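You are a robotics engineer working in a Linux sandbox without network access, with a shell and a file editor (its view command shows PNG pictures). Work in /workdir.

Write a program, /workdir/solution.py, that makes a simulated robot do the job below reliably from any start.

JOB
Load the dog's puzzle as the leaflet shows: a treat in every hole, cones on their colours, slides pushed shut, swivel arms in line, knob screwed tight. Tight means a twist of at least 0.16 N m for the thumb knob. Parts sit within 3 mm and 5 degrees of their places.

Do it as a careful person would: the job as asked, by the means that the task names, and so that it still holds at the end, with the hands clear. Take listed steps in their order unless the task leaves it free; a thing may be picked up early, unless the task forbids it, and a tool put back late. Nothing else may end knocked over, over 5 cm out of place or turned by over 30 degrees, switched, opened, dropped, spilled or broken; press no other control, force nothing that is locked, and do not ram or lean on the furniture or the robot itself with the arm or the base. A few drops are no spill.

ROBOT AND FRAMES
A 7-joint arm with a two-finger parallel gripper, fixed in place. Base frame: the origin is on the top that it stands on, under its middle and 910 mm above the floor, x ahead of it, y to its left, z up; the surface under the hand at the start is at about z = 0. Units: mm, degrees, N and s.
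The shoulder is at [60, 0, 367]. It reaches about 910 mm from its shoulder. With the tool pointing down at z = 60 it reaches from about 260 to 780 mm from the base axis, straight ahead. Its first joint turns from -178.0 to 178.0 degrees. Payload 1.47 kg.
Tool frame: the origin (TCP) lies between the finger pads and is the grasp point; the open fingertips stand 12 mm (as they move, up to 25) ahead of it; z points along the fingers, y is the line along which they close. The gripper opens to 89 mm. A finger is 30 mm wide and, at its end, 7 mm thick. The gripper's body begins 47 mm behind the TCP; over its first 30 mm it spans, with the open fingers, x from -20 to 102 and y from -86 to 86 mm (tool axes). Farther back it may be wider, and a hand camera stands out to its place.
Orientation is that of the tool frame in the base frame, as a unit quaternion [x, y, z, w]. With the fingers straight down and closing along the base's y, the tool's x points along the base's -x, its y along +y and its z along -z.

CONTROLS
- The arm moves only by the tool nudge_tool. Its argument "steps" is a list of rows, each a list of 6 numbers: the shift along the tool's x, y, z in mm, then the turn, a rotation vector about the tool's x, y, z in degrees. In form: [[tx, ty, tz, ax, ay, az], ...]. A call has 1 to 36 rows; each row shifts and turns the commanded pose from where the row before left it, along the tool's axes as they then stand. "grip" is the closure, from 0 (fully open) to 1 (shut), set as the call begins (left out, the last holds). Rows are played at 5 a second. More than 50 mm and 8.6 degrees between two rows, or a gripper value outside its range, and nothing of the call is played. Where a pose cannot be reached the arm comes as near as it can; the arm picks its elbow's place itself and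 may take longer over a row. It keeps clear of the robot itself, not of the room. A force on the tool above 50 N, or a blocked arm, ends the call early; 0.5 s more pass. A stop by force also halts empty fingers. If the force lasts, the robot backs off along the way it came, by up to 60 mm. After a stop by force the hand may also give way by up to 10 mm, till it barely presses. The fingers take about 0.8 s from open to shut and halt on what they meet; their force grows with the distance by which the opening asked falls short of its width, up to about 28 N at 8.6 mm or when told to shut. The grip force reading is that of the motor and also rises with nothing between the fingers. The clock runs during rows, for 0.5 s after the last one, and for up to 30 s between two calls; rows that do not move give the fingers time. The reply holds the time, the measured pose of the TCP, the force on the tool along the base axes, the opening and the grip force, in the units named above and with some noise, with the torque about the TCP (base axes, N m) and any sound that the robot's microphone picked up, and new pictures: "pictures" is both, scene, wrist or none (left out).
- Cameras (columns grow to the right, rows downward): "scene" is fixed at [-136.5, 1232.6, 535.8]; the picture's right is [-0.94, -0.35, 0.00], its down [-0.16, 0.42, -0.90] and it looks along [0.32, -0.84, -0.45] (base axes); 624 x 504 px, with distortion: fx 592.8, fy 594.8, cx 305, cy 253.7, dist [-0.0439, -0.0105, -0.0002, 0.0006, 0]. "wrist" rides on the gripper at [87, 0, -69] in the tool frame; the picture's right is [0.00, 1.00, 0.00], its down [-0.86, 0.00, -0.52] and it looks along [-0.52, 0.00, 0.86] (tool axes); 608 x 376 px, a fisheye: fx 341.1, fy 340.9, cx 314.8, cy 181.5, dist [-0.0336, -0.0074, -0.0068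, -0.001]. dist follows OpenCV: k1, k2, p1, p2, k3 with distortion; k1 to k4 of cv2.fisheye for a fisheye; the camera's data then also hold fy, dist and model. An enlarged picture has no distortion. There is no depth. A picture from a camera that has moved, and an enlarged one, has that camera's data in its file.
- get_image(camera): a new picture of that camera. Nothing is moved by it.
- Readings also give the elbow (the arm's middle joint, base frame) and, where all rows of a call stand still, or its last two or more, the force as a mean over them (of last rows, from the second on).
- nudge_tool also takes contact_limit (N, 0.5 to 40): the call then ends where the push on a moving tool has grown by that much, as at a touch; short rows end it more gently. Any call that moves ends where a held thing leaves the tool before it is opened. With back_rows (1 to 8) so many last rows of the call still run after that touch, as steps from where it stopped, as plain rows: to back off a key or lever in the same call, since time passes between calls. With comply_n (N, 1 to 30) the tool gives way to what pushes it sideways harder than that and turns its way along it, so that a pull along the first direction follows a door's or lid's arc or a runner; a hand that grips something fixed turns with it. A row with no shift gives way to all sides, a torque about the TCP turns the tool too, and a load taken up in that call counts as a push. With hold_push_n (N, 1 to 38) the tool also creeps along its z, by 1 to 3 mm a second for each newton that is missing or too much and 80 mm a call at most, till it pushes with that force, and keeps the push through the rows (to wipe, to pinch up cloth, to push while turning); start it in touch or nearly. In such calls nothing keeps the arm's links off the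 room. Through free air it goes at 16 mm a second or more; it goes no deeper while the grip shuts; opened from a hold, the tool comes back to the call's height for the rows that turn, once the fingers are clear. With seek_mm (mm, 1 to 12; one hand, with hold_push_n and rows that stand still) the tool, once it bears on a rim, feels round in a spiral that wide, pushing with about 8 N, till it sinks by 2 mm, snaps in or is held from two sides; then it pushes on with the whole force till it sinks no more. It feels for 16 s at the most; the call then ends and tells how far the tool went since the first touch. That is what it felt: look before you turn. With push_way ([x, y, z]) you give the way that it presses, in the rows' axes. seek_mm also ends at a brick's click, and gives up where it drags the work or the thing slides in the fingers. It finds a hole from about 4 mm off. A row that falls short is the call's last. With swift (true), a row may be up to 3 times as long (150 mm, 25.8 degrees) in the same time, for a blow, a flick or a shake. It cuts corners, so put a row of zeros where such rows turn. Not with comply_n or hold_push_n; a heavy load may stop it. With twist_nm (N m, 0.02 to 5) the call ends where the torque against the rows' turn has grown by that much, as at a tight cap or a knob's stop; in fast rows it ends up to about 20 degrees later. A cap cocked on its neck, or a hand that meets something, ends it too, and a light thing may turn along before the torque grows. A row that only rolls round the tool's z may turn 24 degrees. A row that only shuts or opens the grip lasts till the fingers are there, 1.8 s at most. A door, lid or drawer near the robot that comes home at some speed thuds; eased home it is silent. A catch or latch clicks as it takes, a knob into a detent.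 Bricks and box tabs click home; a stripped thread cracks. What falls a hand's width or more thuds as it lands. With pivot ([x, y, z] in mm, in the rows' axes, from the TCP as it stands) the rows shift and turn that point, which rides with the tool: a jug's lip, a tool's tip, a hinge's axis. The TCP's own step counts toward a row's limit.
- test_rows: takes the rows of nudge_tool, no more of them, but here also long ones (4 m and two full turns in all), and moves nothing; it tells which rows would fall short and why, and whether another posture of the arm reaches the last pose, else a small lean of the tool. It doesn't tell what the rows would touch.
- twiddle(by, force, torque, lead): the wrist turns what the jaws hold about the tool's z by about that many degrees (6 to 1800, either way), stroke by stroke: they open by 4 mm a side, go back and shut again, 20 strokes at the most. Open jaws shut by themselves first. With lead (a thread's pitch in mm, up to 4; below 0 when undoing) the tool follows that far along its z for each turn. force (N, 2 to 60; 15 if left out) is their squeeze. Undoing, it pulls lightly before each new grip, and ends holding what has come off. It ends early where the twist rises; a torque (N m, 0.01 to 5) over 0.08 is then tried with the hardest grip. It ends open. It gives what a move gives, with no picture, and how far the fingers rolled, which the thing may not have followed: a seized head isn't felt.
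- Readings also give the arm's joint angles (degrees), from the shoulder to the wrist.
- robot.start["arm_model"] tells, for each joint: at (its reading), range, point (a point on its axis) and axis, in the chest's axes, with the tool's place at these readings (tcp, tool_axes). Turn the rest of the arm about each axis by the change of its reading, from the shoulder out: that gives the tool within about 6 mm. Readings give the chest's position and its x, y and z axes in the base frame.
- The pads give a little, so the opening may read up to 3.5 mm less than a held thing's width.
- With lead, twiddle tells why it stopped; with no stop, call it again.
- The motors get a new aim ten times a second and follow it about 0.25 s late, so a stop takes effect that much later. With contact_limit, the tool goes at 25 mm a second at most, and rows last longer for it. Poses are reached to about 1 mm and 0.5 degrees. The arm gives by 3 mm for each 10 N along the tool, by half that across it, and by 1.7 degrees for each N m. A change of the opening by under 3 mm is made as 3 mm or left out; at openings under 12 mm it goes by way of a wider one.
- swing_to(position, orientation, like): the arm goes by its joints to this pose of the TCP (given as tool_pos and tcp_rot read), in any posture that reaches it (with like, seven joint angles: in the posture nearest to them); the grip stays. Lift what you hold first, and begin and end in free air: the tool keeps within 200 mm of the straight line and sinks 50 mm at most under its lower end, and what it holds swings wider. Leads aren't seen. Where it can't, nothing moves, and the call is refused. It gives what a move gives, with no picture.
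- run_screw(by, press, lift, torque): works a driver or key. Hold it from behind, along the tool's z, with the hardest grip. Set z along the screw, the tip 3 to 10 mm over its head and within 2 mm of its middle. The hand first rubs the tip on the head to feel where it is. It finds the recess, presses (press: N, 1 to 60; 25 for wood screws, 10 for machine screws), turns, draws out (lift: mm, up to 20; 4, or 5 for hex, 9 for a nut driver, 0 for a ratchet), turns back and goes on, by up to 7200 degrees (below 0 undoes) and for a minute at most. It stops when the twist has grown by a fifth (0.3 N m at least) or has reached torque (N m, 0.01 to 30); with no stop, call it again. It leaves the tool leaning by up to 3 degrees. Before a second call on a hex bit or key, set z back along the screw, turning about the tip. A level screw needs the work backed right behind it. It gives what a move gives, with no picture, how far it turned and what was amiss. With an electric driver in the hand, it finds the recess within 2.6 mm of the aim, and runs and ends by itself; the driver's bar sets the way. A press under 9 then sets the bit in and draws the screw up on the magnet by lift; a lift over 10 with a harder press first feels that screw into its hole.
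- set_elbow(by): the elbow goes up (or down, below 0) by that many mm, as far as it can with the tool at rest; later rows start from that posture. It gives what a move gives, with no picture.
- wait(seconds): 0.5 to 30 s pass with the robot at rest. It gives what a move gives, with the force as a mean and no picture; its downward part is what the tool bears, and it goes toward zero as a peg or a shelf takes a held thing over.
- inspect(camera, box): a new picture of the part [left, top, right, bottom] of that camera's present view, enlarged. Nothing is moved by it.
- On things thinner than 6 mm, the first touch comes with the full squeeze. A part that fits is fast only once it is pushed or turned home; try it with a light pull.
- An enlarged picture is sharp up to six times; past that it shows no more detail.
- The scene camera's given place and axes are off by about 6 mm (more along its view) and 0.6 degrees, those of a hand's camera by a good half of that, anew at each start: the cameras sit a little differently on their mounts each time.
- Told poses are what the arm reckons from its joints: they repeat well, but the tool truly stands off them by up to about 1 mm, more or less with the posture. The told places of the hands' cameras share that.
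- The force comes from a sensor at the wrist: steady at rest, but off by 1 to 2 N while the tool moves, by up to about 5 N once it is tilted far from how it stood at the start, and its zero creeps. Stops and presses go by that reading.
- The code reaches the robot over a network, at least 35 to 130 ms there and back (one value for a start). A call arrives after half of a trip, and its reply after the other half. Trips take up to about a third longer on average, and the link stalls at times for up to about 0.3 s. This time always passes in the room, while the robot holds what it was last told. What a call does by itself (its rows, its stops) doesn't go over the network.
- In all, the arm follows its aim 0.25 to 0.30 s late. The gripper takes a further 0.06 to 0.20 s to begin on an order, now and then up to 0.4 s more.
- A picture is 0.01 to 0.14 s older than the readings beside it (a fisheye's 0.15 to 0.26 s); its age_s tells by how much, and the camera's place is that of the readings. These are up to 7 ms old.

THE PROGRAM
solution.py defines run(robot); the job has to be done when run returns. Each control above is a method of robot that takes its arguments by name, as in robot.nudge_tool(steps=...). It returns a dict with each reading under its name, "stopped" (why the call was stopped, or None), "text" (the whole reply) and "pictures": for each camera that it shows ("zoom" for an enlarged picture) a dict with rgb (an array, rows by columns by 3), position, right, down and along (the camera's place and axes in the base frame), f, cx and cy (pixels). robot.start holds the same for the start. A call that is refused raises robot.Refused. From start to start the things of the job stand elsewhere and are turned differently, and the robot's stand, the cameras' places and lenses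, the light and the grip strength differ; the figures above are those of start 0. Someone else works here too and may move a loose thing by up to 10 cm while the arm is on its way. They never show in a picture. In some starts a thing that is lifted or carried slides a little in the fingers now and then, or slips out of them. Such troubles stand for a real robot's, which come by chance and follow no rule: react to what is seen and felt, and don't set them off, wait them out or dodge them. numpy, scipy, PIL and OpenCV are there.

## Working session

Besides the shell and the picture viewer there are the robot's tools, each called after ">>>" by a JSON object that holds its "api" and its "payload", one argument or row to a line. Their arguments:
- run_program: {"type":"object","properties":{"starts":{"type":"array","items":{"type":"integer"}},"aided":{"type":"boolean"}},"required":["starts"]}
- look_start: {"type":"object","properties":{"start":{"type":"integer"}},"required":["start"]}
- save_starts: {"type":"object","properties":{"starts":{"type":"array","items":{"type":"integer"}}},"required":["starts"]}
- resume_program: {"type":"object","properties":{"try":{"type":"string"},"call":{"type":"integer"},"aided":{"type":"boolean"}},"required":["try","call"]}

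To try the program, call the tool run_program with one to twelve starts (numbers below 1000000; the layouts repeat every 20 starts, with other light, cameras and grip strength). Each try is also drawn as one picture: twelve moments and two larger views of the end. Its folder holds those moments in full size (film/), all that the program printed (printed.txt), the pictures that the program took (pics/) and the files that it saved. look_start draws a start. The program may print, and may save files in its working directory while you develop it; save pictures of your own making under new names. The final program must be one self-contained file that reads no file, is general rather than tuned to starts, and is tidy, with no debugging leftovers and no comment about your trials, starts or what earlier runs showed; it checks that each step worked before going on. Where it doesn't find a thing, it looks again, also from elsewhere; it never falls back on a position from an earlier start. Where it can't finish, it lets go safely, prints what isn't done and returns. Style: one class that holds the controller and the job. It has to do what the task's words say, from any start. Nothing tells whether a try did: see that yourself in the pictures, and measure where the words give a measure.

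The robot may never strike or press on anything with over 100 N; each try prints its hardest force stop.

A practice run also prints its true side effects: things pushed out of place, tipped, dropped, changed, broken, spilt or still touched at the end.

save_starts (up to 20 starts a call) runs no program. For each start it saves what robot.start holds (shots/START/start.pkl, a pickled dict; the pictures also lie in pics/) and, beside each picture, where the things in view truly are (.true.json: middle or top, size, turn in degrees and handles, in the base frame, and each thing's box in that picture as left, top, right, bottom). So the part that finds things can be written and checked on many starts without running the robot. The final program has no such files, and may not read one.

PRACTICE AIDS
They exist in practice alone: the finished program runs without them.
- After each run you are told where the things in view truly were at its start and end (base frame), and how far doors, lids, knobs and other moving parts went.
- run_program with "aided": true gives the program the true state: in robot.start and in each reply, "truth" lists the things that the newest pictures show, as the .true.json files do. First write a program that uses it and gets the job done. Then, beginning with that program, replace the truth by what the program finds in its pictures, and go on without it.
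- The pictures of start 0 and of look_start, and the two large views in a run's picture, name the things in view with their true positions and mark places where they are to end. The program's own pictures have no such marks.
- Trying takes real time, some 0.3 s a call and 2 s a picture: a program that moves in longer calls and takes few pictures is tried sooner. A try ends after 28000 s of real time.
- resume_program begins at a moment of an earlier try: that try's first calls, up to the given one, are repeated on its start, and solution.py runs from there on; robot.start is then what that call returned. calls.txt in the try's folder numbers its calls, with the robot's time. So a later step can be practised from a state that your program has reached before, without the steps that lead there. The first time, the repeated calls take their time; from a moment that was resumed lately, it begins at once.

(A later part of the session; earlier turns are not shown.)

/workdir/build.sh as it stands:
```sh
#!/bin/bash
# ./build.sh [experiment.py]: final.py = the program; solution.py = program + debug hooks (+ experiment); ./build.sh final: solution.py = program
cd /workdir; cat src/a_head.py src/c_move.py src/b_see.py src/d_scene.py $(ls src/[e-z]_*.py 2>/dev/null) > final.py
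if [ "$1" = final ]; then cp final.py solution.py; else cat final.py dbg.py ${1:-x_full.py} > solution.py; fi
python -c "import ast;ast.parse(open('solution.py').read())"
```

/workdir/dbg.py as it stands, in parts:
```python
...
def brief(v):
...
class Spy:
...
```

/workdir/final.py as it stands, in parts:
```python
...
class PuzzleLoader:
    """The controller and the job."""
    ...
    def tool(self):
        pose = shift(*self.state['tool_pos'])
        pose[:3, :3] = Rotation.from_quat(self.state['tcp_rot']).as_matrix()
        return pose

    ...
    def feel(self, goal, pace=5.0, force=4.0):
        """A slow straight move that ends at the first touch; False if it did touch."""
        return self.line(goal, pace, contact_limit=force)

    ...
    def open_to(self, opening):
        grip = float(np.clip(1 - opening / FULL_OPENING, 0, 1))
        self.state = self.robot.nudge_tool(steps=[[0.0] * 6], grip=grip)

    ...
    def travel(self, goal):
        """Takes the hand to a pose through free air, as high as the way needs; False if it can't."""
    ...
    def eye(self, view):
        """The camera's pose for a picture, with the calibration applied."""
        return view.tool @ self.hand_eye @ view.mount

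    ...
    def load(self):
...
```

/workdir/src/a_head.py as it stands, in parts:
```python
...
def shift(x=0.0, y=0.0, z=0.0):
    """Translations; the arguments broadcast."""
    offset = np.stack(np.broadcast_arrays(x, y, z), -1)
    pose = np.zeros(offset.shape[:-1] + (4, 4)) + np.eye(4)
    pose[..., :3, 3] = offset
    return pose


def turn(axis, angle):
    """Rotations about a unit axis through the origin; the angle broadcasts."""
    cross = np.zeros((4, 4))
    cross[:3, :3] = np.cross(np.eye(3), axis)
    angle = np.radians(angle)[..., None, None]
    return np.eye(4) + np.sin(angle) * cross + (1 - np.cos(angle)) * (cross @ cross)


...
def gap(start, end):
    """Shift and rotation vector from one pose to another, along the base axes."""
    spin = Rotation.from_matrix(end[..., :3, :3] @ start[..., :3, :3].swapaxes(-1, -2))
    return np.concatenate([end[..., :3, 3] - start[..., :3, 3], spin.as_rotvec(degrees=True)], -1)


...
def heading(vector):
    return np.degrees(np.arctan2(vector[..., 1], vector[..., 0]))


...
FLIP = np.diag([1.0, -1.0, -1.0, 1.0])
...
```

>>> {"api": "run_program", "payload": {
  "starts": [9,7,5,8,11,17]
}}

```text
start 9: the program ran to its end; ended at 1139 s after 580 calls; force stops 0; side effects: none; picture: runs/015_start9/film.png
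truly, at the start (base frame, mm): dog puzzle base middle [266.0, 98.0, 52.0], turned -87.0 degrees; dog treat middle [172.0, 465.0, 18.0], turned -87.0 degrees; dog treat middle [127.0, 705.0, 8.0], turned 47.0 degrees; dog treat middle [137.0, 304.0, 8.0], turned 130.0 degrees; dog treat middle [107.0, 355.0, 8.0], turned 8.0 degrees; dog treat middle [278.0, 293.0, 8.0], turned -139.0 degrees; dog treat middle [416.0, 88.0, 8.0], turned -76.0 degrees; dog treat middle [208.0, 578.0, 18.0], turned -117.0 degrees; dog treat middle [161.0, 534.0, 18.0], turned -166.0 degrees; dog treat middle [53.0, 648.0, 8.0], turned 28.0 degrees; red cone middle [16.0, 231.0, 25.0], turned -124.0 degrees; yellow cone middle [7.0, 456.0, 25.0], turned -162.0 degrees; green cone middle [38.0, 338.0, 25.0], turned -37.0 degrees; blue cone middle [448.0, 443.0, 21.0], turned 33.0 degrees; slide cover middle [206.0, -350.0, 14.0], turned -29.0 degrees; slide cover middle [210.0, -120.0, 24.0], turned -123.0 degrees
truly, at the end (base frame, mm): dog puzzle base middle [266.0, 98.0, 52.0], turned -87.0 degrees; dog treat middle [536.0, 486.0, 8.0], turned -3.0 degrees; dog treat middle [265.0, 209.0, 27.0], turned -90.0 degrees; dog treat middle [127.0, 705.0, 8.0], turned 47.0 degrees; dog treat middle [277.0, -11.0, 27.0], turned 88.0 degrees; dog treat middle [331.0, 213.0, 27.0], turned 3.0 degrees; dog treat middle [342.0, -7.0, 27.0], turned -137.0 degrees; dog treat middle [416.0, 88.0, 8.0], turned -76.0 degrees; dog treat middle [53.0, 648.0, 8.0], turned 28.0 degrees; red cone middle [16.0, 231.0, 25.0], turned -124.0 degrees; yellow cone middle [7.0, 456.0, 25.0], turned -162.0 degrees; green cone middle [38.0, 338.0, 25.0], turned -37.0 degrees; blue cone middle [448.0,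 443.0, 21.0], turned 33.0 degrees; slide cover middle [204.0, 14.0, 40.0], turned 93.0 degrees; slide cover middle [195.0, 175.0, 40.0], turned -87.0 degrees; swivel arm middle [324.0, -350.0, 12.0], turned 3.0 degrees
Not done: blue cone, green cone, yellow cone, red cone, lower swivel arm, left treat in the lower arm, right treat in the lower arm, upper swivel arm, left treat in the upper arm, right treat in the upper arm, lid, knob
1138.9 s 580 calls 169 cpu {'straight': 223, 'glide': 363, 'swing': 163}

start 7: the program ran to its end; ended at 2213 s after 1426 calls; force stops 0; side effects: none; picture: runs/015_start7/film.png
truly, at the start (base frame, mm): dog puzzle base middle [278.0, 145.0, 52.0], turned -80.0 degrees; dog treat middle [566.0, 607.0, 8.0], turned 46.0 degrees; dog treat middle [461.0, 445.0, 8.0], turned 178.0 degrees; dog treat middle [195.0, 619.0, 18.0], turned -83.0 degrees; dog treat middle [44.0, 324.0, 8.0], turned -57.0 degrees; dog treat middle [225.0, 519.0, 18.0], turned -19.0 degrees; dog treat middle [510.0, 523.0, 8.0], turned -29.0 degrees; dog treat middle [209.0, 361.0, 8.0], turned -168.0 degrees; dog treat middle [172.0, 559.0, 18.0], turned 137.0 degrees; dog treat middle [241.0, 642.0, 18.0], turned 110.0 degrees; dog treat middle [8.0, 533.0, 8.0], turned -77.0 degrees; red cone middle [285.0, 360.0, 25.0], turned -153.0 degrees; yellow cone middle [133.0, 743.0, 25.0], turned 67.0 degrees; green cone middle [442.0, 385.0, 25.0], turned -39.0 degrees; blue cone middle [358.0, 405.0, 25.0], turned 148.0 degrees; slide cover middle [246.0, -228.0, 24.0], turned -91.0 degrees
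truly, at the end (base frame, mm): dog puzzle base middle [278.0, 145.0, 52.0], turned -80.0 degrees; red cone middle [263.0, 254.0, 49.0], turned 169.0 degrees; yellow cone middle [328.0, 267.0, 49.0], turned 44.0 degrees; green cone middle [367.0, 50.0, 49.0], turned 85.0 degrees; blue cone middle [303.0, 38.0, 49.0], turned 147.0 degrees; slide cover middle [198.0, 213.0, 40.0], turned -80.0 degrees; slide cover middle [227.0, 54.0, 40.0], turned -80.0 degrees; swivel arm middle [317.0, 153.0, 69.0], turned -80.0 degrees; swivel arm middle [318.0, 152.0, 46.0], turned 100.0 degrees; swivel cover middle [318.0, 152.0, 86.0], turned -80.0 degrees; thumb knob middle [351.0, -161.0, 25.0], turned 180.0 degrees; dog puzzle leaflet middle [616.0, 243.0, 133.0], turned -97.0 degrees
Not done: knob
2212.6 s 1426 calls 200 cpu {'straight': 312, 'glide': 438, 'swing': 395}

start 5: the program ran to its end; ended at 1511 s after 928 calls; force stops 0; side effects: none; picture: runs/015_start5/film.png
truly, at the start (base frame, mm): dog puzzle base middle [270.0, 185.0, 52.0], turned -90.0 degrees; dog treat middle [93.0, 241.0, 8.0], turned -66.0 degrees; dog treat middle [262.0, 372.0, 8.0], turned 83.0 degrees; dog treat middle [94.0, 398.0, 8.0], turned -9.0 degrees; dog treat middle [514.0, 565.0, 8.0], turned 28.0 degrees; dog treat middle [49.0, 617.0, 8.0], turned -50.0 degrees; dog treat middle [541.0, 660.0, 8.0], turned -6.0 degrees; dog treat middle [445.0, 352.0, 8.0], turned 16.0 degrees; dog treat middle [307.0, 723.0, 11.0], turned -3.0 degrees; dog treat middle [349.0, 385.0, 8.0], turned -146.0 degrees; dog treat middle [199.0, 408.0, 8.0], turned -101.0 degrees; red cone middle [230.0, 636.0, 35.0], turned -74.0 degrees; yellow cone middle [292.0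, 546.0, 35.0], turned 87.0 degrees; green cone middle [21.0, 516.0, 25.0], turned 21.0 degrees; blue cone middle [352.0, 613.0, 35.0], turned 40.0 degrees; slide cover middle [272.0, -231.0, 24.0], turned -71.0 degrees
truly, at the end (base frame, mm): dog puzzle base middle [270.0, 185.0, 52.0], turned -90.0 degrees; red cone middle [275.0, 295.0, 49.0], turned -140.0 degrees; yellow cone middle [340.0, 295.0, 49.0], turned 86.0 degrees; green cone middle [340.0, 75.0, 49.0], turned -62.0 degrees; blue cone middle [274.0, 75.0, 49.0], turned 84.0 degrees; slide cover middle [203.0, 266.0, 40.0], turned -90.0 degrees; slide cover middle [203.0, 104.0, 40.0], turned 90.0 degrees; swivel arm middle [310.0, 185.0, 46.0], turned -90.0 degrees; swivel arm middle [310.0, 185.0, 69.0], turned -90.0 degrees; swivel cover middle [310.0, 185.0, 86.0], turned 90.0 degrees; thumb knob middle [310.0, 185.0, 104.0], turned -163.0 degrees; dog puzzle leaflet middle [616.0, 305.0, 133.0], turned -98.0 degrees
The puzzle is loaded.
1510.5 s 928 calls 123 cpu {'straight': 177, 'glide': 246, 'swing': 235}

start 8: the program ran to its end; ended at 913 s after 589 calls; force stops 0; side effects: none; picture: runs/015_start8/film.png
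truly, at the start (base frame, mm): dog puzzle base middle [236.0, -116.0, 52.0], turned -136.0 degrees; dog treat middle [537.0, 405.0, 8.0], turned -24.0 degrees; dog treat middle [463.0, 287.0, 8.0], turned 164.0 degrees; dog treat middle [499.0, 223.0, 18.0], turned 161.0 degrees; dog treat middle [373.0, 46.0, 8.0], turned 149.0 degrees; dog treat middle [440.0, -27.0, 8.0], turned -122.0 degrees; dog treat middle [152.0, 97.0, 8.0], turned 22.0 degrees; dog treat middle [296.0, 120.0, 8.0], turned 102.0 degrees; dog treat middle [656.0, 107.0, 18.0], turned 90.0 degrees; dog treat middle [644.0, 265.0, 8.0], turned -97.0 degrees; dog treat middle [421.0, 74.0, 8.0], turned 99.0 degrees; red cone middle [730.0, 27.0, 25.0], turned 46.0 degrees; yellow cone middle [303.0, 231.0, 25.0], turned 55.0 degrees; green cone middle [500.0, -77.0, 25.0], turned 43.0 degrees; blue cone middle [694.0, 151.0, 35.0], turned -80.0 degrees; slide cover middle [-31.0, -410.0, 24.0], turned -175.0 degrees
truly, at the end (base frame, mm): dog puzzle base middle [236.0, -116.0, 52.0], turned -136.0 degrees; dog treat middle [537.0, 405.0, 8.0], turned -24.0 degrees; dog treat middle [463.0, 287.0, 8.0], turned 164.0 degrees; dog treat middle [249.0, -11.0, 15.0], turned 170.0 degrees; dog treat middle [159.0, -195.0, 27.0], turned 130.0 degrees; dog treat middle [206.0, -242.0, 27.0], turned -117.0 degrees; dog treat middle [152.0, 97.0, 8.0], turned 22.0 degrees; dog treat middle [370.0, 323.0, 8.0], turned 115.0 degrees; dog treat middle [319.0, -44.0, 27.0], turned 86.0 degrees; dog treat middle [551.0, 161.0, 18.0], turned 148.0 degrees; dog treat middle [366.0, -91.0, 27.0], turned 95.0 degrees; red cone middle [730.0, 27.0, 25.0], turned 46.0 degrees; yellow cone middle [303.0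, 231.0, 25.0], turned 55.0 degrees; green cone middle [500.0, -77.0, 25.0], turned 43.0 degrees; blue cone middle [694.0, 151.0, 35.0], turned -80.0 degrees; slide cover middle [-31.0, -410.0, 24.0], turned -175.0 degrees
Not done: treat under the right slide, left slide, right slide, blue cone, green cone, yellow cone, red cone, lower swivel arm, left treat in the lower arm, right treat in the lower arm, upper swivel arm, left treat in the upper arm, right treat in the upper arm, lid, knob
913.0 s 589 calls 111 cpu {'straight': 100, 'glide': 250, 'swing': 124}

start 11: the program ran to its end; ended at 1094 s after 692 calls; force stops 0; side effects: none; picture: runs/015_start11/film.png
truly, at the start (base frame, mm): dog puzzle base middle [260.0, 79.0, 52.0], turned -92.0 degrees; dog treat middle [266.0, 654.0, 8.0], turned 43.0 degrees; dog treat middle [261.0, 470.0, 18.0], turned -100.0 degrees; dog treat middle [408.0, 592.0, 18.0], turned -51.0 degrees; dog treat middle [228.0, 275.0, 8.0], turned 44.0 degrees; dog treat middle [243.0, 385.0, 12.0], turned -108.0 degrees; dog treat middle [456.0, 352.0, 8.0], turned -162.0 degrees; dog treat middle [410.0, 214.0, 8.0], turned 119.0 degrees; dog treat middle [320.0, 347.0, 8.0], turned 168.0 degrees; dog treat middle [491.0, 406.0, 8.0], turned -94.0 degrees; dog treat middle [114.0, 643.0, 8.0], turned 37.0 degrees; red cone middle [244.0, 715.0, 25.0], turned 155.0 degrees; yellow cone middle [77.0, 359.0, 25.0], turned -69.0 degrees; green cone middle [607.0, 449.0, 25.0], turned -99.0 degrees; blue cone middle [152.0, 330.0, 25.0], turned 168.0 degrees; slide cover middle [234.0, -347.0, 24.0], turned -173.0 degrees
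truly, at the end (base frame, mm): dog puzzle base middle [260.0, 79.0, 52.0], turned -92.0 degrees; dog treat middle [266.0, 654.0, 8.0], turned 43.0 degrees; dog treat middle [408.0, 592.0, 18.0], turned -51.0 degrees; dog treat middle [243.0, 385.0, 12.0], turned -108.0 degrees; dog treat middle [262.0, -32.0, 27.0], turned 115.0 degrees; dog treat middle [269.0, 188.0, 27.0], turned 120.0 degrees; dog treat middle [326.0, -34.0, 27.0], turned 168.0 degrees; dog treat middle [333.0, 186.0, 27.0], turned -98.0 degrees; dog treat middle [114.0, 643.0, 8.0], turned 37.0 degrees; red cone middle [244.0, 715.0, 25.0], turned 155.0 degrees; yellow cone middle [77.0, 359.0, 25.0], turned -69.0 degrees; green cone middle [607.0, 449.0, 25.0], turned -99.0 degrees; blue cone middle [152.0, 330.0, 25.0], turned 168.0 degrees; slide cover middle [251.0, 481.0, 24.0], turned -90.0 degrees; slide cover middle [397.0, -343.0, 19.0], turned 16.0 degrees; swivel arm middle [285.0, -202.0, 22.0], turned 133.0 degrees
Not done: left slide, right slide, blue cone, green cone, yellow cone, red cone, lower swivel arm, left treat in the lower arm, right treat in the lower arm, upper swivel arm, left treat in the upper arm, right treat in the upper arm, lid, knob
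1093.9 s 692 calls 128 cpu {'straight': 90, 'glide': 281, 'swing': 215}

start 17: the program ran to its end; ended at 1862 s after 1073 calls; force stops 0; side effects: none; picture: runs/015_start17/film.png
truly, at the start (base frame, mm): dog puzzle base middle [261.0, 110.0, 52.0], turned -77.0 degrees; dog treat middle [261.0, 319.0, 8.0], turned -37.0 degrees; dog treat middle [189.0, 590.0, 18.0], turned -92.0 degrees; dog treat middle [208.0, 334.0, 8.0], turned 94.0 degrees; dog treat middle [239.0, 721.0, 8.0], turned 158.0 degrees; dog treat middle [-12.0, 459.0, 8.0], turned 45.0 degrees; dog treat middle [361.0, 314.0, 8.0], turned -164.0 degrees; dog treat middle [152.0, 393.0, 11.0], turned 84.0 degrees; dog treat middle [31.0, 293.0, 8.0], turned 4.0 degrees; dog treat middle [171.0, 688.0, 8.0], turned 1.0 degrees; red cone middle [442.0, 437.0, 35.0], turned -169.0 degrees; yellow cone middle [317.0, 411.0, 35.0], turned -108.0 degrees; green cone middle [451.0, 154.0, 25.0], turned 131.0 degrees; blue cone middle [404.0, 591.0, 35.0], turned 60.0 degrees; slide cover middle [231.0, -366.0, 14.0], turned -123.0 degrees; slide cover middle [475.0, -324.0, 14.0], turned 72.0 degrees
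truly, at the end (base frame, mm): dog puzzle base middle [261.0, 110.0, 52.0], turned -77.0 degrees; red cone middle [241.0, 218.0, 49.0], turned -143.0 degrees; yellow cone middle [304.0, 233.0, 49.0], turned -115.0 degrees; green cone middle [354.0, 19.0, 49.0], turned 22.0 degrees; blue cone middle [290.0, 4.0, 49.0], turned 62.0 degrees; slide cover middle [214.0, 17.0, 40.0], turned -77.0 degrees; slide cover middle [178.0, 174.0, 40.0], turned -77.0 degrees; swivel arm middle [300.0, 119.0, 69.0], turned -77.0 degrees; swivel arm middle [301.0, 119.0, 46.0], turned 103.0 degrees; swivel cover middle [300.0, 119.0, 86.0], turned -77.0 degrees; thumb knob middle [300.0, 119.0, 104.0], turned -88.0 degrees; dog puzzle leaflet middle [616.0, 238.0, 133.0], turned -95.0 degrees
The puzzle is loaded.
1862.3 s 1073 calls 147 cpu {'straight': 308, 'glide': 341, 'swing': 278}
```

```bash
cd /workdir && python sum.py 015 330
```

```text
== 015_start11 el arm, left treat in the upper arm, right treat in the upper arm, lid, knob | 1093.9 s 692 calls 128 cpu {'straight': 90, 'glide': 281, 'swing': 215}
  L44 t green cone #102: seat:v38=.28 seat:v38=.16
  L218 left slide #291: noput lineup- noput PLACE- aside+ noput lineup- noput PLACE- held:v98=.47 aside+ noput lineup- noput PLACE- aside+ noput lineup- noput PLACE- aside+ SLIP#472 PLACE- LOOK SLIP#528 PLACE- LOOK noput lineup- noput PLACE- aside+ noput lineup- noput PLACE- aside+ noput lineup- noput PLACE- aside+
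== 015_start17 The puzzle is loaded. | 1862.3 s 1073 calls 147 cpu {'straight': 308, 'glide': 341, 'swing': 278}
  L209 left slide #289: noput lineup- noput PLACE- aside+ noput lineup- noput PLACE- aside+
  L353 blue cone #462: held:v126=.49 low-
  L504 lower tarm #630: low-
  L604 upper tarm #763: THUD#786 LEG- trav- lineup- PLACE- LOOK
  L694 right t upper arm #907: cost99 aside+
  L781 knob #1024: held:v257=.41 held:v257=.56 held:v257=.42 held:v257=.43 held:v257=.45 held:v257=.23 held:v257=.27 seat:v265=.66 seat:v265=.66 seat:v265=.66 seat:v265=.40 seat:v265=.38 seat:v265=.34 seat:v265=.27
== 015_start5 The puzzle is loaded. | 1510.5 s 928 calls 123 cpu {'straight': 177, 'glide': 246, 'swing': 235}
  L313 green cone #420: low-
  L357 yellow cone #470: base:v126=.71 low- base:v128=.71 lineup-
  L609 right t upper arm #756: meas:v195=.61 cost122 pick:v196=.47 pick- meas:v200=.78 cost117 aside+
== 015_start7 Not done: knob | 2212.6 s 1426 calls 200 cpu {'straight': 312, 'glide': 438, 'swing': 395}
  L11 t blue cone #60: pick:v22=.08 pick-
  L323 green cone #430: THUD#454 LEG- trav- lineup- PLACE- LOOK meas:v132=.78 cost387 pick:v133=.66 held:v134=.56 held:v134=.49 held:v134=.47 held:v134=.45 held:v134=.26 held:v134=.29 held:v134=.45 held:v134=.29 held:v135=.62 held:v135=.49 held:v135=.43 held:v135=.56 held:v135=.21 held:v135=.37 held:v135=.38 held:v135=.26 aside+ meas:v139=.69
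  L419 yellow cone #573: base:v152=.64 low- base:v154=.62 low- base:v156=.60 low- base:v158=.62 low- base:v160=.63 low- base:v162=.62 low- base:v164=.60 low- STOP#672 base:v166=.56
  L552 lower tarm #719: SLIP#742 PLACE- LOOK
  L705 left t upper arm #937: THUD#966 LEG- trav- lineup- PLACE- LOOK
  L828 knob #1127: cost109 held:v285=.27 held:v285=.47 held:v285=.36 held:v285=.40 held:v285=.14 aside+ meas:v289=.51 meas:v293=.39 study- cost98 held:v300=.47 held:v300=.31 held:v300=.34 held:v300=.41 held:v300=.18 aside+ cost98 held:v307=.34 held:v307=.33 held:v307=.35 held:v307=.42 held:v307=.23 aside+ cost98 held:v313=.40 held:v313=.36 held:v3
== 015_start8 el arm, left treat in the upper arm, right treat in the upper arm, lid, knob | 913.0 s 589 calls 111 cpu {'straight': 100, 'glide': 250, 'swing': 124}
  L15 t blue cone #69: LEG- trav- LEG- trav- LEG- trav-
  L166 t left slide #255: held:v65=.31 held:v65=.32 held:v65=.54 held:v65=.24 held:v65=.30
  L206 t right slide #293: cost75 lineup- lineup- lineup- lineup- lineup- lineup- lineup- noput PLACE- aside+ aside+ aside+ held:v101=.34 held:v101=.59 aside+ aside+ aside+ SLIP#523 pick- cost74 aside+ cost66 aside+
== 015_start9 l arm, left treat in the upper arm, right treat in the upper arm, lid, knob | 1138.9 s 580 calls 169 cpu {'straight': 223, 'glide': 363, 'swing': 163}
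  L177 t right slide #257: held:v76=.30 held:v76=.45 held:v76=.56 held:v76=.28 held:v76=.45 held:v76=.24
  L293 blue cone #387: meas:v102=.47 meas:v104=.44 meas:v106=.76 cost115 pick:v107=.44 pick- meas:v111=.57 meas:v113=.70 cost114 pick:v114=.43 pick- meas:v118=.57 meas:v120=.73 cost114 pick:v121=.48 pick- meas:v125=.59 meas:v127=.63 cost115 pick:v128=.43 pick- meas:v132=.58 meas:v134=.63 cost115 pick:v135=.44 pick- meas:v139=.57 meas:v141=.62 cost115 
```

```bash
cd /workdir; sed -n 218,262p runs/015_start11/log.txt | cut -c1-210; echo; sed -n 206,262p runs/015_start8/log.txt | cut -c1-210
```

```text
>fill left slide @465.4 #291
  >study {kind=slide pose=<[ 234.4 -346.1   10.3] y7.6 t1.0> merit=1.72} @465.4 #291
    leg curved tight 2/10 cost 3 5s -> True <[ 294.2 -134.1  127.5] y16.9 t17.8>
    measure {kind=slide pose=<[ 234.4 -346.1   10.3] y7.6 t1.0> merit=1.72} [v80,v82] -> 0.96 (0.2)
  <study -> {kind=slide pose=<[ 233.1 -346.3    9.2] y7.3 t0.0> merit=2.00} (2.9)
  plan {kind=slide pose=<[ 233.1 -346.3    9.2] y7.3 t0.0> merit=2.00} left slide -> {cost=15.65 hold=<[-4.3  7.5 41.7] y120.0 t20.0> direct=True} (1.3)
  >pick {kind=slide pose=<[ 233.1 -346.3    9.2] y7.3 t0.0> merit=2.00} {cost=15.65 hold=<[-4.3  7.5 41.7] y120.0 t20.0> direct=True} @478.7 #301
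    . #302 nudge_tool g=0.73 [253.4, -378.3, 169.5] F[0.4, -0.2, 0.3] w23.5 0.1N   
    fit pick [v83] 0.99 d[ 0.1  1.   0.3  0.  -0.   0. ]
    lower <[ 238.4 -352.2   51.2] y-52.7 t20.0> -> True (0.0)
    . #310 nudge_tool g=0.86 [238.3, -352.1, 50.9] F[0.5, 0.0, 0.2] w16.1 17.8N   
  <pick -> True (0.1)
  >place left slide @496.1 #312
    best_put {cost=0} -> arr(4, 4, 4) (0.0)
    >line_up left slide arr(4, 4, 4) @496.1 #312
      leg curved tight 3/11 cost 4 7s -> True <[339.3 -71.9 156.4] y-12.5 t19.9>
      fit see_base [v84] 0.92 d[-0.1 -0.5  0.4 -0.   0.   0.1]
      see_base  -> True (0.1)
      fit see_base [v85] 0.93 d[-0.   0.2 -0.4 -0.  -0.  -0. ]
      see_base  -> True (0.1)
      fit see_held [v86] 0.98 d[ 0.3  0.4  0.3  0.3 -0.2  0.2]
      see_held  -> True (0.1)
      best_put {cost=0} -> None (0.0)
    <line_up -> None (0.3)
    best_put {cost=0} -> None (0.0)
  <place -> False (0.4)
  >set_aside  @511.6 #321
    fit see_held [v87] 0.96 d[ 0.1  0.   0.1  0.   0.  -0. ]
    see_held  -> True (0.1)
    best_put {cost=arr(48,)} -> arr(1, 4, 4) (0.0)
    leg curved tight 1/18 cost 2 6s -> True <[257.3 484.  133.7] y29.8 t20.3>
    fit see_held [v88] 0.88 d[-0.1 -0.   0.2 -0.1  0.1 -0. ]
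    see_held  -> True (0.1)
    . #331 nudge_tool g=-1.00 [257.1, 484.1, 51.0] F[0.3, -0.3, 0.6] w16.1 18.0N stopped in row 10: the force on the tool changed by as much as was asked; the commanded pose now lies on the r  
    lower <[257.4 484.   51. ] y29.8 t20.3> 6 -> True (0.0)
    . #332 nudge_tool g=0.74 [257.1, 484.1, 50.9] F[0.4, -0.2, 0.2] w22.9 0.1N   
  <set_aside -> True (0.3)
  >study {kind=slide pose=<[250. 480.  10.] y-90.0 t0.0> merit=2.00} @530.5 #333
    measure {kind=slide pose=<[250. 480.  10.] y-90.0 t0.0> merit=2.00} [v90,v92] -> 0.96 (0.2)
  <study -> {kind=slide pose=<[250.1 480.4   9.1] y-89.9 t0.0> merit=2.00} (3.5)
  plan {kind=slide pose=<[250.1 480.4   9.1] y-89.9 t0.0> merit=2.00} left slide -> {cost=15.86 hold=<[-4.3  7.5 41.7] y120.0 t20.0> direct=True} (1.3)
  >pick {kind=slide pose=<[250.1 480.4   9.1] y-89.9 t0.0> merit=2.00} {cost=15.86 hold=<[-4.3  7.5 41.7] y120.0 t20.0> direct=True} @539.7 #342
    . #343 nudge_tool g=0.73 [278.9, 456.8, 169.1] F[0.4, 0.2, 0.3] w22.9 0.0N   
    leg curved tight 3/16 cost 4 5s -> True <[257.6 484.7  87.9] y30.1 t20.0>
    fit pick [v93] 0.98 d[ 0.1 -0.5  0.5 -0.   0.  -0. ]

>fill treat under the right slide @471.9 #293
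  >study {kind=treat pose=<[644.2 265.4   0.2] y-0.1 t0.5> merit=1.94} @471.9 #293
    leg curved tight 13/19 cost 20 8s -> True <[637.6 302.3 153.2] y100.0 t10.0>
    measure {kind=treat pose=<[644.2 265.4   0.2] y-0.1 t0.5> merit=1.94} [v69,v71] -> 0.94 (0.2)
  <study -> {kind=treat pose=<[644.2 264.4  -0. ] y3.7 t0.0> merit=2.00} (4.3)
  plan {kind=treat pose=<[644.2 264.4  -0. ] y3.7 t0.0> merit=2.00} treat under the right slide -> {cost=74.59 hold=<[ 8.6  0.  31.6] y0.0 t20.0> direct=True} (0.7)
  >pick {kind=treat pose=<[644.2 264.4  -0. ] y3.7 t0.0> merit=2.00} {cost=74.59 hold=<[ 8.6  0.  31.6] y0.0 t20.0> direct=True} @485.1 #302
    . #303 nudge_tool g=0.66 [637.1, 302.1, 153.0] F[0.3, -0.4, -0.3] w29.2 0.0N   
    fit pick [v72] 0.93 d[ 0.3  0.1  0.2 -0.  -0.  -0. ]
    lower <[641.7 272.6  31.8] y108.7 t20.0> -> True (0.0)
    . #310 nudge_tool g=0.78 [641.3, 272.4, 32.4] F[0.2, -0.6, -0.7] w21.2 3.9N   
  <pick -> True (0.1)
  >place treat under the right slide @502.3 #312
    best_put {cost=0} -> arr(1, 4, 4) (0.0)
    >line_up treat under the right slide arr(1, 4, 4) @502.3 #312
      fit see_base [v73] 0.92 d[ 0.3  0.7  0.3  0.  -0.   0. ]
      see_base  -> True (0.1)
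    <line_up -> None (0.4)
    best_put {cost=0} -> arr(1, 4, 4) (0.0)
    >line_up treat under the right slide arr(1, 4, 4) @528.2 #320
      fit see_base [v74] 0.93 d[-0.1 -0.1 -0.   0.   0.  -0. ]
      see_base  -> True (0.1)
    <line_up -> None (0.1)
    best_put {cost=0} -> arr(1, 4, 4) (0.0)
    >line_up treat under the right slide arr(1, 4, 4) @533.2 #324
      fit see_base [v75] 0.92 d[-0.  -0.  -0.1  0.   0.  -0. ]
      see_base  -> True (0.1)
    <line_up -> None (0.1)
    best_put {cost=0} -> arr(1, 4, 4) (0.0)
    >line_up treat under the right slide arr(1, 4, 4) @538.3 #328
      fit see_base [v76] 0.93 d[ 0.2 -0.   0.2  0.   0.   0. ]
      see_base  -> True (0.1)
    <line_up -> None (0.1)
    best_put {cost=0} -> arr(1, 4, 4) (0.0)
    >line_up treat under the right slide arr(1, 4, 4) @543.3 #332
      fit see_base [v77] 0.92 d[-0.1  0.1 -0.2  0.   0.   0. ]
      see_base  -> True (0.1)
    <line_up -> None (0.1)
    best_put {cost=0} -> arr(1, 4, 4) (0.0)
    >line_up treat under the right slide arr(1, 4, 4) @548.3 #336
      fit see_base [v78] 0.92 d[-0.2 -0.2  0.1  0.   0.  -0. ]
      see_base  -> True (0.1)
    <line_up -> None (0.1)
    best_put {cost=0} -> arr(1, 4, 4) (0.0)
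    >line_up treat under the right slide arr(1, 4, 4) @553.4 #340
      fit see_base [v79] 0.93 d[ 0.   0.3 -0.1  0.  -0.  -0. ]
      see_base  -> True (0.1)
    <line_up -> None (0.1)
    best_put {cost=0} -> None (0.0)
  <place -> False (1.0)
  >set_aside  @558.4 #344
    fit see_held [v80] 0.89 d[-0.5 -0.2  3.3  1.2  0.7 -0. ]
    see_held  -> True (0.1)
    best_put {cost=arr(96,)} -> arr(1, 4, 4) (0.0)
    leg curved tight 4/9 cost 6 7s -> True <[371.4 -93.  195.4] y-60.8 t16.3>
    leg curved tight 4/8 cost 6 8s -> True <[514.4 153.4 168.2] y-60.0 t18.6>
    fit see_held [v81] 0.92 d[-0.2  0.2 -0.4 -0.   0.2 -0. ]
```

```bash
cd /workdir && sed -n 312,324p runs/015_start8/calls.txt; cat x_seek.py | head -30; cat > x_t.py <<'EOF'


def run(robot):
    c = PuzzleLoader(robot)
    print(robot.start['text'][-900:])
    print(c.state['joint angles'], brief(c.tool()))
    for dz in (-20, -70):
        row = gap(np.eye(4), np.linalg.inv(c.aim) @ shift(z=dz) @ c.aim).tolist()
        r = robot.test_rows(steps=[row]); print({k: v for k, v in r.items() if k != 'pictures'})
    goal = shift(z=-70) @ c.aim
    print(c.feel(goal, force=8), brief(goal), brief(c.tool()), c.state['joint angles']); print(c.state['text'])
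    r = robot.nudge_tool(steps=[[0.] * 6]); print(r['text'][:400])
    pickle.dump(robot.get_image(camera='scene')['pictures']['scene']['rgb'], open('s.pkl', 'wb'))
EOF
./build.sh x_t.py
```

```text
312 502.3 s nudge_tool
313 516.3 s nudge_tool
314 517.3 s nudge_tool
315 519.9 s swing_to
316 522.4 s swing_to
317 525.0 s nudge_tool
318 526.2 s wait
319 526.3 s inspect
320 528.2 s nudge_tool
321 530.1 s nudge_tool
322 531.2 s wait
323 531.3 s inspect
324 533.2 s nudge_tool


def run(robot):
    r=robot.wait(seconds=0.5);print(r['tool_pos'],r['tcp_rot'])
    R=Rotation.from_quat(r['tcp_rot']).as_matrix()
    r=robot.nudge_tool(steps=[[0.]*6]*5,hold_push_n=7,seek_mm=2,push_way=(-R[2]).tolist())
    print(r['text'][:900]);print([k for k in r if k not in ('text','pictures')])
    r=robot.wait(seconds=1);print(r['tool_pos'],r['ft_force'])
    robot.get_image(camera='wrist')
```

>>> {"api": "resume_program", "payload": {
  "try": "015_start8",
  "call": 319
}}

```text
start 8: the program crashed; ended at 526 s after 0 calls; force stops 0; side effects: dp treat8 is still touched; picture: runs/016_start8/film.png
truly, at the start (base frame, mm): dog puzzle base middle [236.0, -116.0, 52.0], turned -136.0 degrees; dog treat middle [537.0, 405.0, 8.0], turned -24.0 degrees; dog treat middle [463.0, 287.0, 8.0], turned 164.0 degrees; dog treat middle [499.0, 223.0, 18.0], turned 161.0 degrees; dog treat middle [373.0, 46.0, 8.0], turned 149.0 degrees; dog treat middle [440.0, -27.0, 8.0], turned -122.0 degrees; dog treat middle [152.0, 97.0, 8.0], turned 22.0 degrees; dog treat middle [296.0, 120.0, 8.0], turned 102.0 degrees; dog treat middle [656.0, 107.0, 18.0], turned 90.0 degrees; dog treat middle [644.0, 265.0, 8.0], turned -97.0 degrees; dog treat middle [421.0, 74.0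, 8.0], turned 99.0 degrees; red cone middle [730.0, 27.0, 25.0], turned 46.0 degrees; yellow cone middle [303.0, 231.0, 25.0], turned 55.0 degrees; green cone middle [500.0, -77.0, 25.0], turned 43.0 degrees; blue cone middle [694.0, 151.0, 35.0], turned -80.0 degrees; slide cover middle [-31.0, -410.0, 24.0], turned -175.0 degrees
truly, at the end (base frame, mm): dog puzzle base middle [236.0, -116.0, 52.0], turned -136.0 degrees; dog treat middle [537.0, 405.0, 8.0], turned -24.0 degrees; dog treat middle [463.0, 287.0, 8.0], turned 164.0 degrees; dog treat middle [249.0, -11.0, 15.0], turned 170.0 degrees; dog treat middle [159.0, -195.0, 27.0], turned 130.0 degrees; dog treat middle [206.0, -242.0, 27.0], turned -117.0 degrees; dog treat middle [152.0, 97.0, 8.0], turned 22.0 degrees; dog treat middle [296.0, 120.0, 8.0], turned 102.0 degrees; dog treat middle [319.0, -44.0, 27.0], turned 86.0 degrees; dog treat middle [133.0, -124.0, 130.0], turned 93.0 degrees; dog treat middle [366.0, -91.0, 27.0], turned 95.0 degrees; red cone middle [730.0, 27.0, 25.0], turned 46.0 degrees; yellow cone middle [303.0, 231.0, 25.0], turned 55.0 degrees; green cone middle [500.0, -77.0, 25.0], turned 43.0 degrees; blue cone middle [694.0, 151.0, 35.0], turned -80.0 degrees; slide cover middle [-31.0, -410.0, 24.0], turned -175.0 degrees
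Traceback (most recent call last):
  File "solution.py", line 1742, in run
    c = PuzzleLoader(robot)
  File "solution.py", line 258, in __init__
    self.lens = self.record(robot.start['pictures']['wrist'])
                            ~~~~~~~~~~~~~~~~~~~~~~~^^^^^^^^^
KeyError: 'wrist'
```

```bash
cd /workdir && python - <<'EOF'
import pickle
s=pickle.load(open('shots/8/start.pkl','rb'))
open('x_res.py','w').write(f'''

def resumed(robot):
    r = Spy(robot); r.start = dict(robot.wait(seconds=0.5))
    r.start.update(pictures=robot.get_image(camera='wrist')['pictures'], arm_model={s['arm_model']!r})
    r.start['chest position'], r.start['chest axes'] = {s['chest position']!r}, {s['chest axes']!r}
    return PuzzleLoader(r)
''')
EOF
sed -i 's/c = PuzzleLoader(robot)/c = resumed(robot)/; /robot.start\[.text/d' x_t.py; cat x_res.py x_t.py > x_tmp.py; ./build.sh x_tmp.py
```

```text
(no output)
```

>>> {"api": "resume_program", "payload": {
  "try": "015_start8",
  "call": 319
}}

```text
start 8: the program ran to its end; ended at 531 s after 7 calls; force stops 0; side effects: dp treat8 is still touched; picture: runs/017_start8/film.png
truly, at the start (base frame, mm): dog puzzle base middle [236.0, -116.0, 52.0], turned -136.0 degrees; dog treat middle [537.0, 405.0, 8.0], turned -24.0 degrees; dog treat middle [463.0, 287.0, 8.0], turned 164.0 degrees; dog treat middle [499.0, 223.0, 18.0], turned 161.0 degrees; dog treat middle [373.0, 46.0, 8.0], turned 149.0 degrees; dog treat middle [440.0, -27.0, 8.0], turned -122.0 degrees; dog treat middle [152.0, 97.0, 8.0], turned 22.0 degrees; dog treat middle [296.0, 120.0, 8.0], turned 102.0 degrees; dog treat middle [656.0, 107.0, 18.0], turned 90.0 degrees; dog treat middle [644.0, 265.0, 8.0], turned -97.0 degrees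; dog treat middle [421.0, 74.0, 8.0], turned 99.0 degrees; red cone middle [730.0, 27.0, 25.0], turned 46.0 degrees; yellow cone middle [303.0, 231.0, 25.0], turned 55.0 degrees; green cone middle [500.0, -77.0, 25.0], turned 43.0 degrees; blue cone middle [694.0, 151.0, 35.0], turned -80.0 degrees; slide cover middle [-31.0, -410.0, 24.0], turned -175.0 degrees
truly, at the end (base frame, mm): dog puzzle base middle [236.0, -116.0, 52.0], turned -136.0 degrees; dog treat middle [537.0, 405.0, 8.0], turned -24.0 degrees; dog treat middle [463.0, 287.0, 8.0], turned 164.0 degrees; dog treat middle [249.0, -11.0, 15.0], turned 170.0 degrees; dog treat middle [159.0, -195.0, 27.0], turned 130.0 degrees; dog treat middle [206.0, -242.0, 27.0], turned -117.0 degrees; dog treat middle [152.0, 97.0, 8.0], turned 22.0 degrees; dog treat middle [296.0, 120.0, 8.0], turned 102.0 degrees; dog treat middle [319.0, -44.0, 27.0], turned 86.0 degrees; dog treat middle [133.0, -124.0, 108.0], turned 94.0 degrees; dog treat middle [366.0, -91.0, 27.0], turned 95.0 degrees; red cone middle [730.0, 27.0, 25.0], turned 46.0 degrees; yellow cone middle [303.0, 231.0, 25.0], turned 55.0 degrees; green cone middle [500.0, -77.0, 25.0], turned 43.0 degrees; blue cone middle [694.0, 151.0, 35.0], turned -80.0 degrees; slide cover middle [-31.0, -410.0, 24.0], turned -175.0 degrees
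[-57.8, -28.6, -2.8, 173.8, -1.2, 54.8, 2.4] <[ 136.6 -130.4  154. ] y-61.5 t20.1>
{'stopped': None, 'text': 'every row is in reach', 'every row is in reach': ''}
{'stopped': None, 'text': "would fall short: row 1 (row 1: the arm would meet the robot's body; short by 44.0 mm and 0.0 degrees; no clear posture reaches the last pose from here)", 'would fall short': "row 1 (row 1: the arm would meet the robot's body; short by 44.0 mm and 0.0 degrees; no clear posture reaches the last pose from here)"}
False <[ 136.6 -130.4   84. ] y-61.5 t20.1> <[ 137.3 -131.4  128.6] y-61.6 t20.0> [-57.4, -20.9, -3.1, 174.6, -1.1, 46.3, 2.3]
t: 530.3
tool_pos: [137.3, -131.4, 128.6]
tcp_rot: [0.846, -0.504, -0.15, -0.087]
ft_force: [0.5, -0.4, 3.3]
wrist_torque: [-0.04, 0.08, 0.01]
gripper_width: 21.2
grasp_force: 6.6
joint angles: [-57.4, -20.9, -3.1, 174.6, -1.1, 46.3, 2.3]
elbow: [28.1, 45.0, 658.9]
out of reach, approached as far as the arm can: row 7 (row 7: the arm would meet the robot's body; short by 5.0 mm and 0.0 degrees)
joints allow a turn about the tool's z of: [190.0, -220.0]
chest position: [0.1, 0.0, 367.0]
chest axes: [[1.0, 0.0, 0.0], [0.0, 1.0, 0.0], [0.0, 0.0, 1.0]]
t: 531.1
tool_pos: [137.3, -131.4, 128.6]
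tcp_rot: [0.846, -0.504, -0.15, -0.087]
ft_force: [0.6, -0.4, 3.3]
mean force: [0.6, -0.39, 3.26]
wrist_torque: [-0.04, 0.08, 0.0]
gripper_width: 21.2
grasp_force: 6.6
joint angles: [-57.4, -20.9, -3.1, 174.6, -1.1, 46.3, 2.3]
elbow: [28.1, 45.0, 658.9]
joints allow a turn about the tool's z of: [190.0, -220.0]
chest position: [0.1, 0.0, 367.0]
chest axes:
```

```bash
cd /workdir && cat > x_t.py <<'EOF'


def run(robot):
    import re
    c = PuzzleLoader(robot); rng = np.random.default_rng(0); D = []; t0 = time.time()
    for side, home, normal in (('left', (20, 420, 260), Y), ('front', (380, 40, 300), X), ('right', (60, -380, 260), -Y)):
        c.travel(shift(*home) @ turn(Z, heading(np.array(home) - c.shoulder)) @ FLIP)
        for opening in (30, 88.7):
            c.open_to(opening)
            for _ in range(130 if side == 'left' else 50):
                lean = rng.choice([0, 0, 10, 20, 30, 40, 55]); az = heading(normal) + rng.uniform(-90, 90); yaw = rng.uniform(-180, 180)
                R = turn(Z, az) @ turn(Y, lean) @ turn(Z, yaw) @ FLIP
                along = rng.uniform(-30, 110) if side != 'front' else rng.uniform(-110, 210)
                edge = {'left': (along, 216), 'front': (135, along), 'right': (along, -110)}[side]
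                a = shift(*edge, rng.uniform(15, 150)) @ shift(*170 * normal) @ R
                b = shift(*-200 * normal) @ a
                rows = [gap(np.eye(4), np.linalg.inv(p) @ q).tolist() for p, q in ((c.aim, a), (a, b))]
                r = robot.test_rows(steps=rows)
                D.append(dict(side=side, opening=opening, a=a, b=b, text=r['text']))
    pickle.dump(D, open('self.pkl', 'wb')); print(len(D), time.time() - t0)
EOF
./build.sh x_t.py
```

```text
(no output)
```

>>> {"api": "run_program", "payload": {
  "starts": [1]
}}

```text
start 1: the program ran to its end; ended at 58 s after 471 calls; force stops 0; side effects: none; picture: runs/018_start1/film.png
truly, at the start (base frame, mm): dog puzzle base middle [284.0, 131.0, 52.0], turned -86.0 degrees; dog treat middle [542.0, 559.0, 8.0], turned 39.0 degrees; dog treat middle [158.0, 391.0, 8.0], turned 133.0 degrees; dog treat middle [413.0, 320.0, 8.0], turned 165.0 degrees; dog treat middle [323.0, 368.0, 8.0], turned 121.0 degrees; dog treat middle [239.0, 640.0, 18.0], turned -111.0 degrees; dog treat middle [315.0, 543.0, 18.0], turned 89.0 degrees; dog treat middle [459.0, 157.0, 8.0], turned -71.0 degrees; dog treat middle [134.0, 313.0, 8.0], turned 60.0 degrees; dog treat middle [506.0, 624.0, 8.0], turned 37.0 degrees; dog treat middle [-13.0, 329.0, 8.0], turned 165.0 degrees; red cone middle [35.0, 402.0, 25.0], turned 50.0 degrees; yellow cone middle [365.0, 613.0, 35.0], turned 25.0 degrees; green cone middle [224.0, 344.0, 25.0], turned -6.0 degrees; blue cone middle [78.0, 596.0, 25.0], turned -31.0 degrees; slide cover middle [114.0, -166.0, 14.0], turned -128.0 degrees
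truly, at the end (base frame, mm): dog puzzle base middle [284.0, 131.0, 52.0], turned -86.0 degrees; dog treat middle [542.0, 559.0, 8.0], turned 39.0 degrees; dog treat middle [158.0, 391.0, 8.0], turned 133.0 degrees; dog treat middle [413.0, 320.0, 8.0], turned 165.0 degrees; dog treat middle [323.0, 368.0, 8.0], turned 121.0 degrees; dog treat middle [239.0, 640.0, 18.0], turned -111.0 degrees; dog treat middle [315.0, 543.0, 18.0], turned 89.0 degrees; dog treat middle [459.0, 157.0, 8.0], turned -71.0 degrees; dog treat middle [134.0, 313.0, 8.0], turned 60.0 degrees; dog treat middle [-13.0, 329.0, 8.0], turned 165.0 degrees; red cone middle [35.0, 402.0, 25.0], turned 50.0 degrees; yellow cone middle [365.0, 613.0, 35.0], turned 25.0 degrees; green cone middle [224.0, 344.0, 25.0], turned -6.0 degrees; blue cone middle [78.0, 596.0, 25.0], turned -31.0 degrees; slide cover middle [114.0, -166.0, 14.0], turned -128.0 degrees; slide cover middle [546.0, 24.0, 14.0], turned -9.0 degrees
460 152.65286493301392
```

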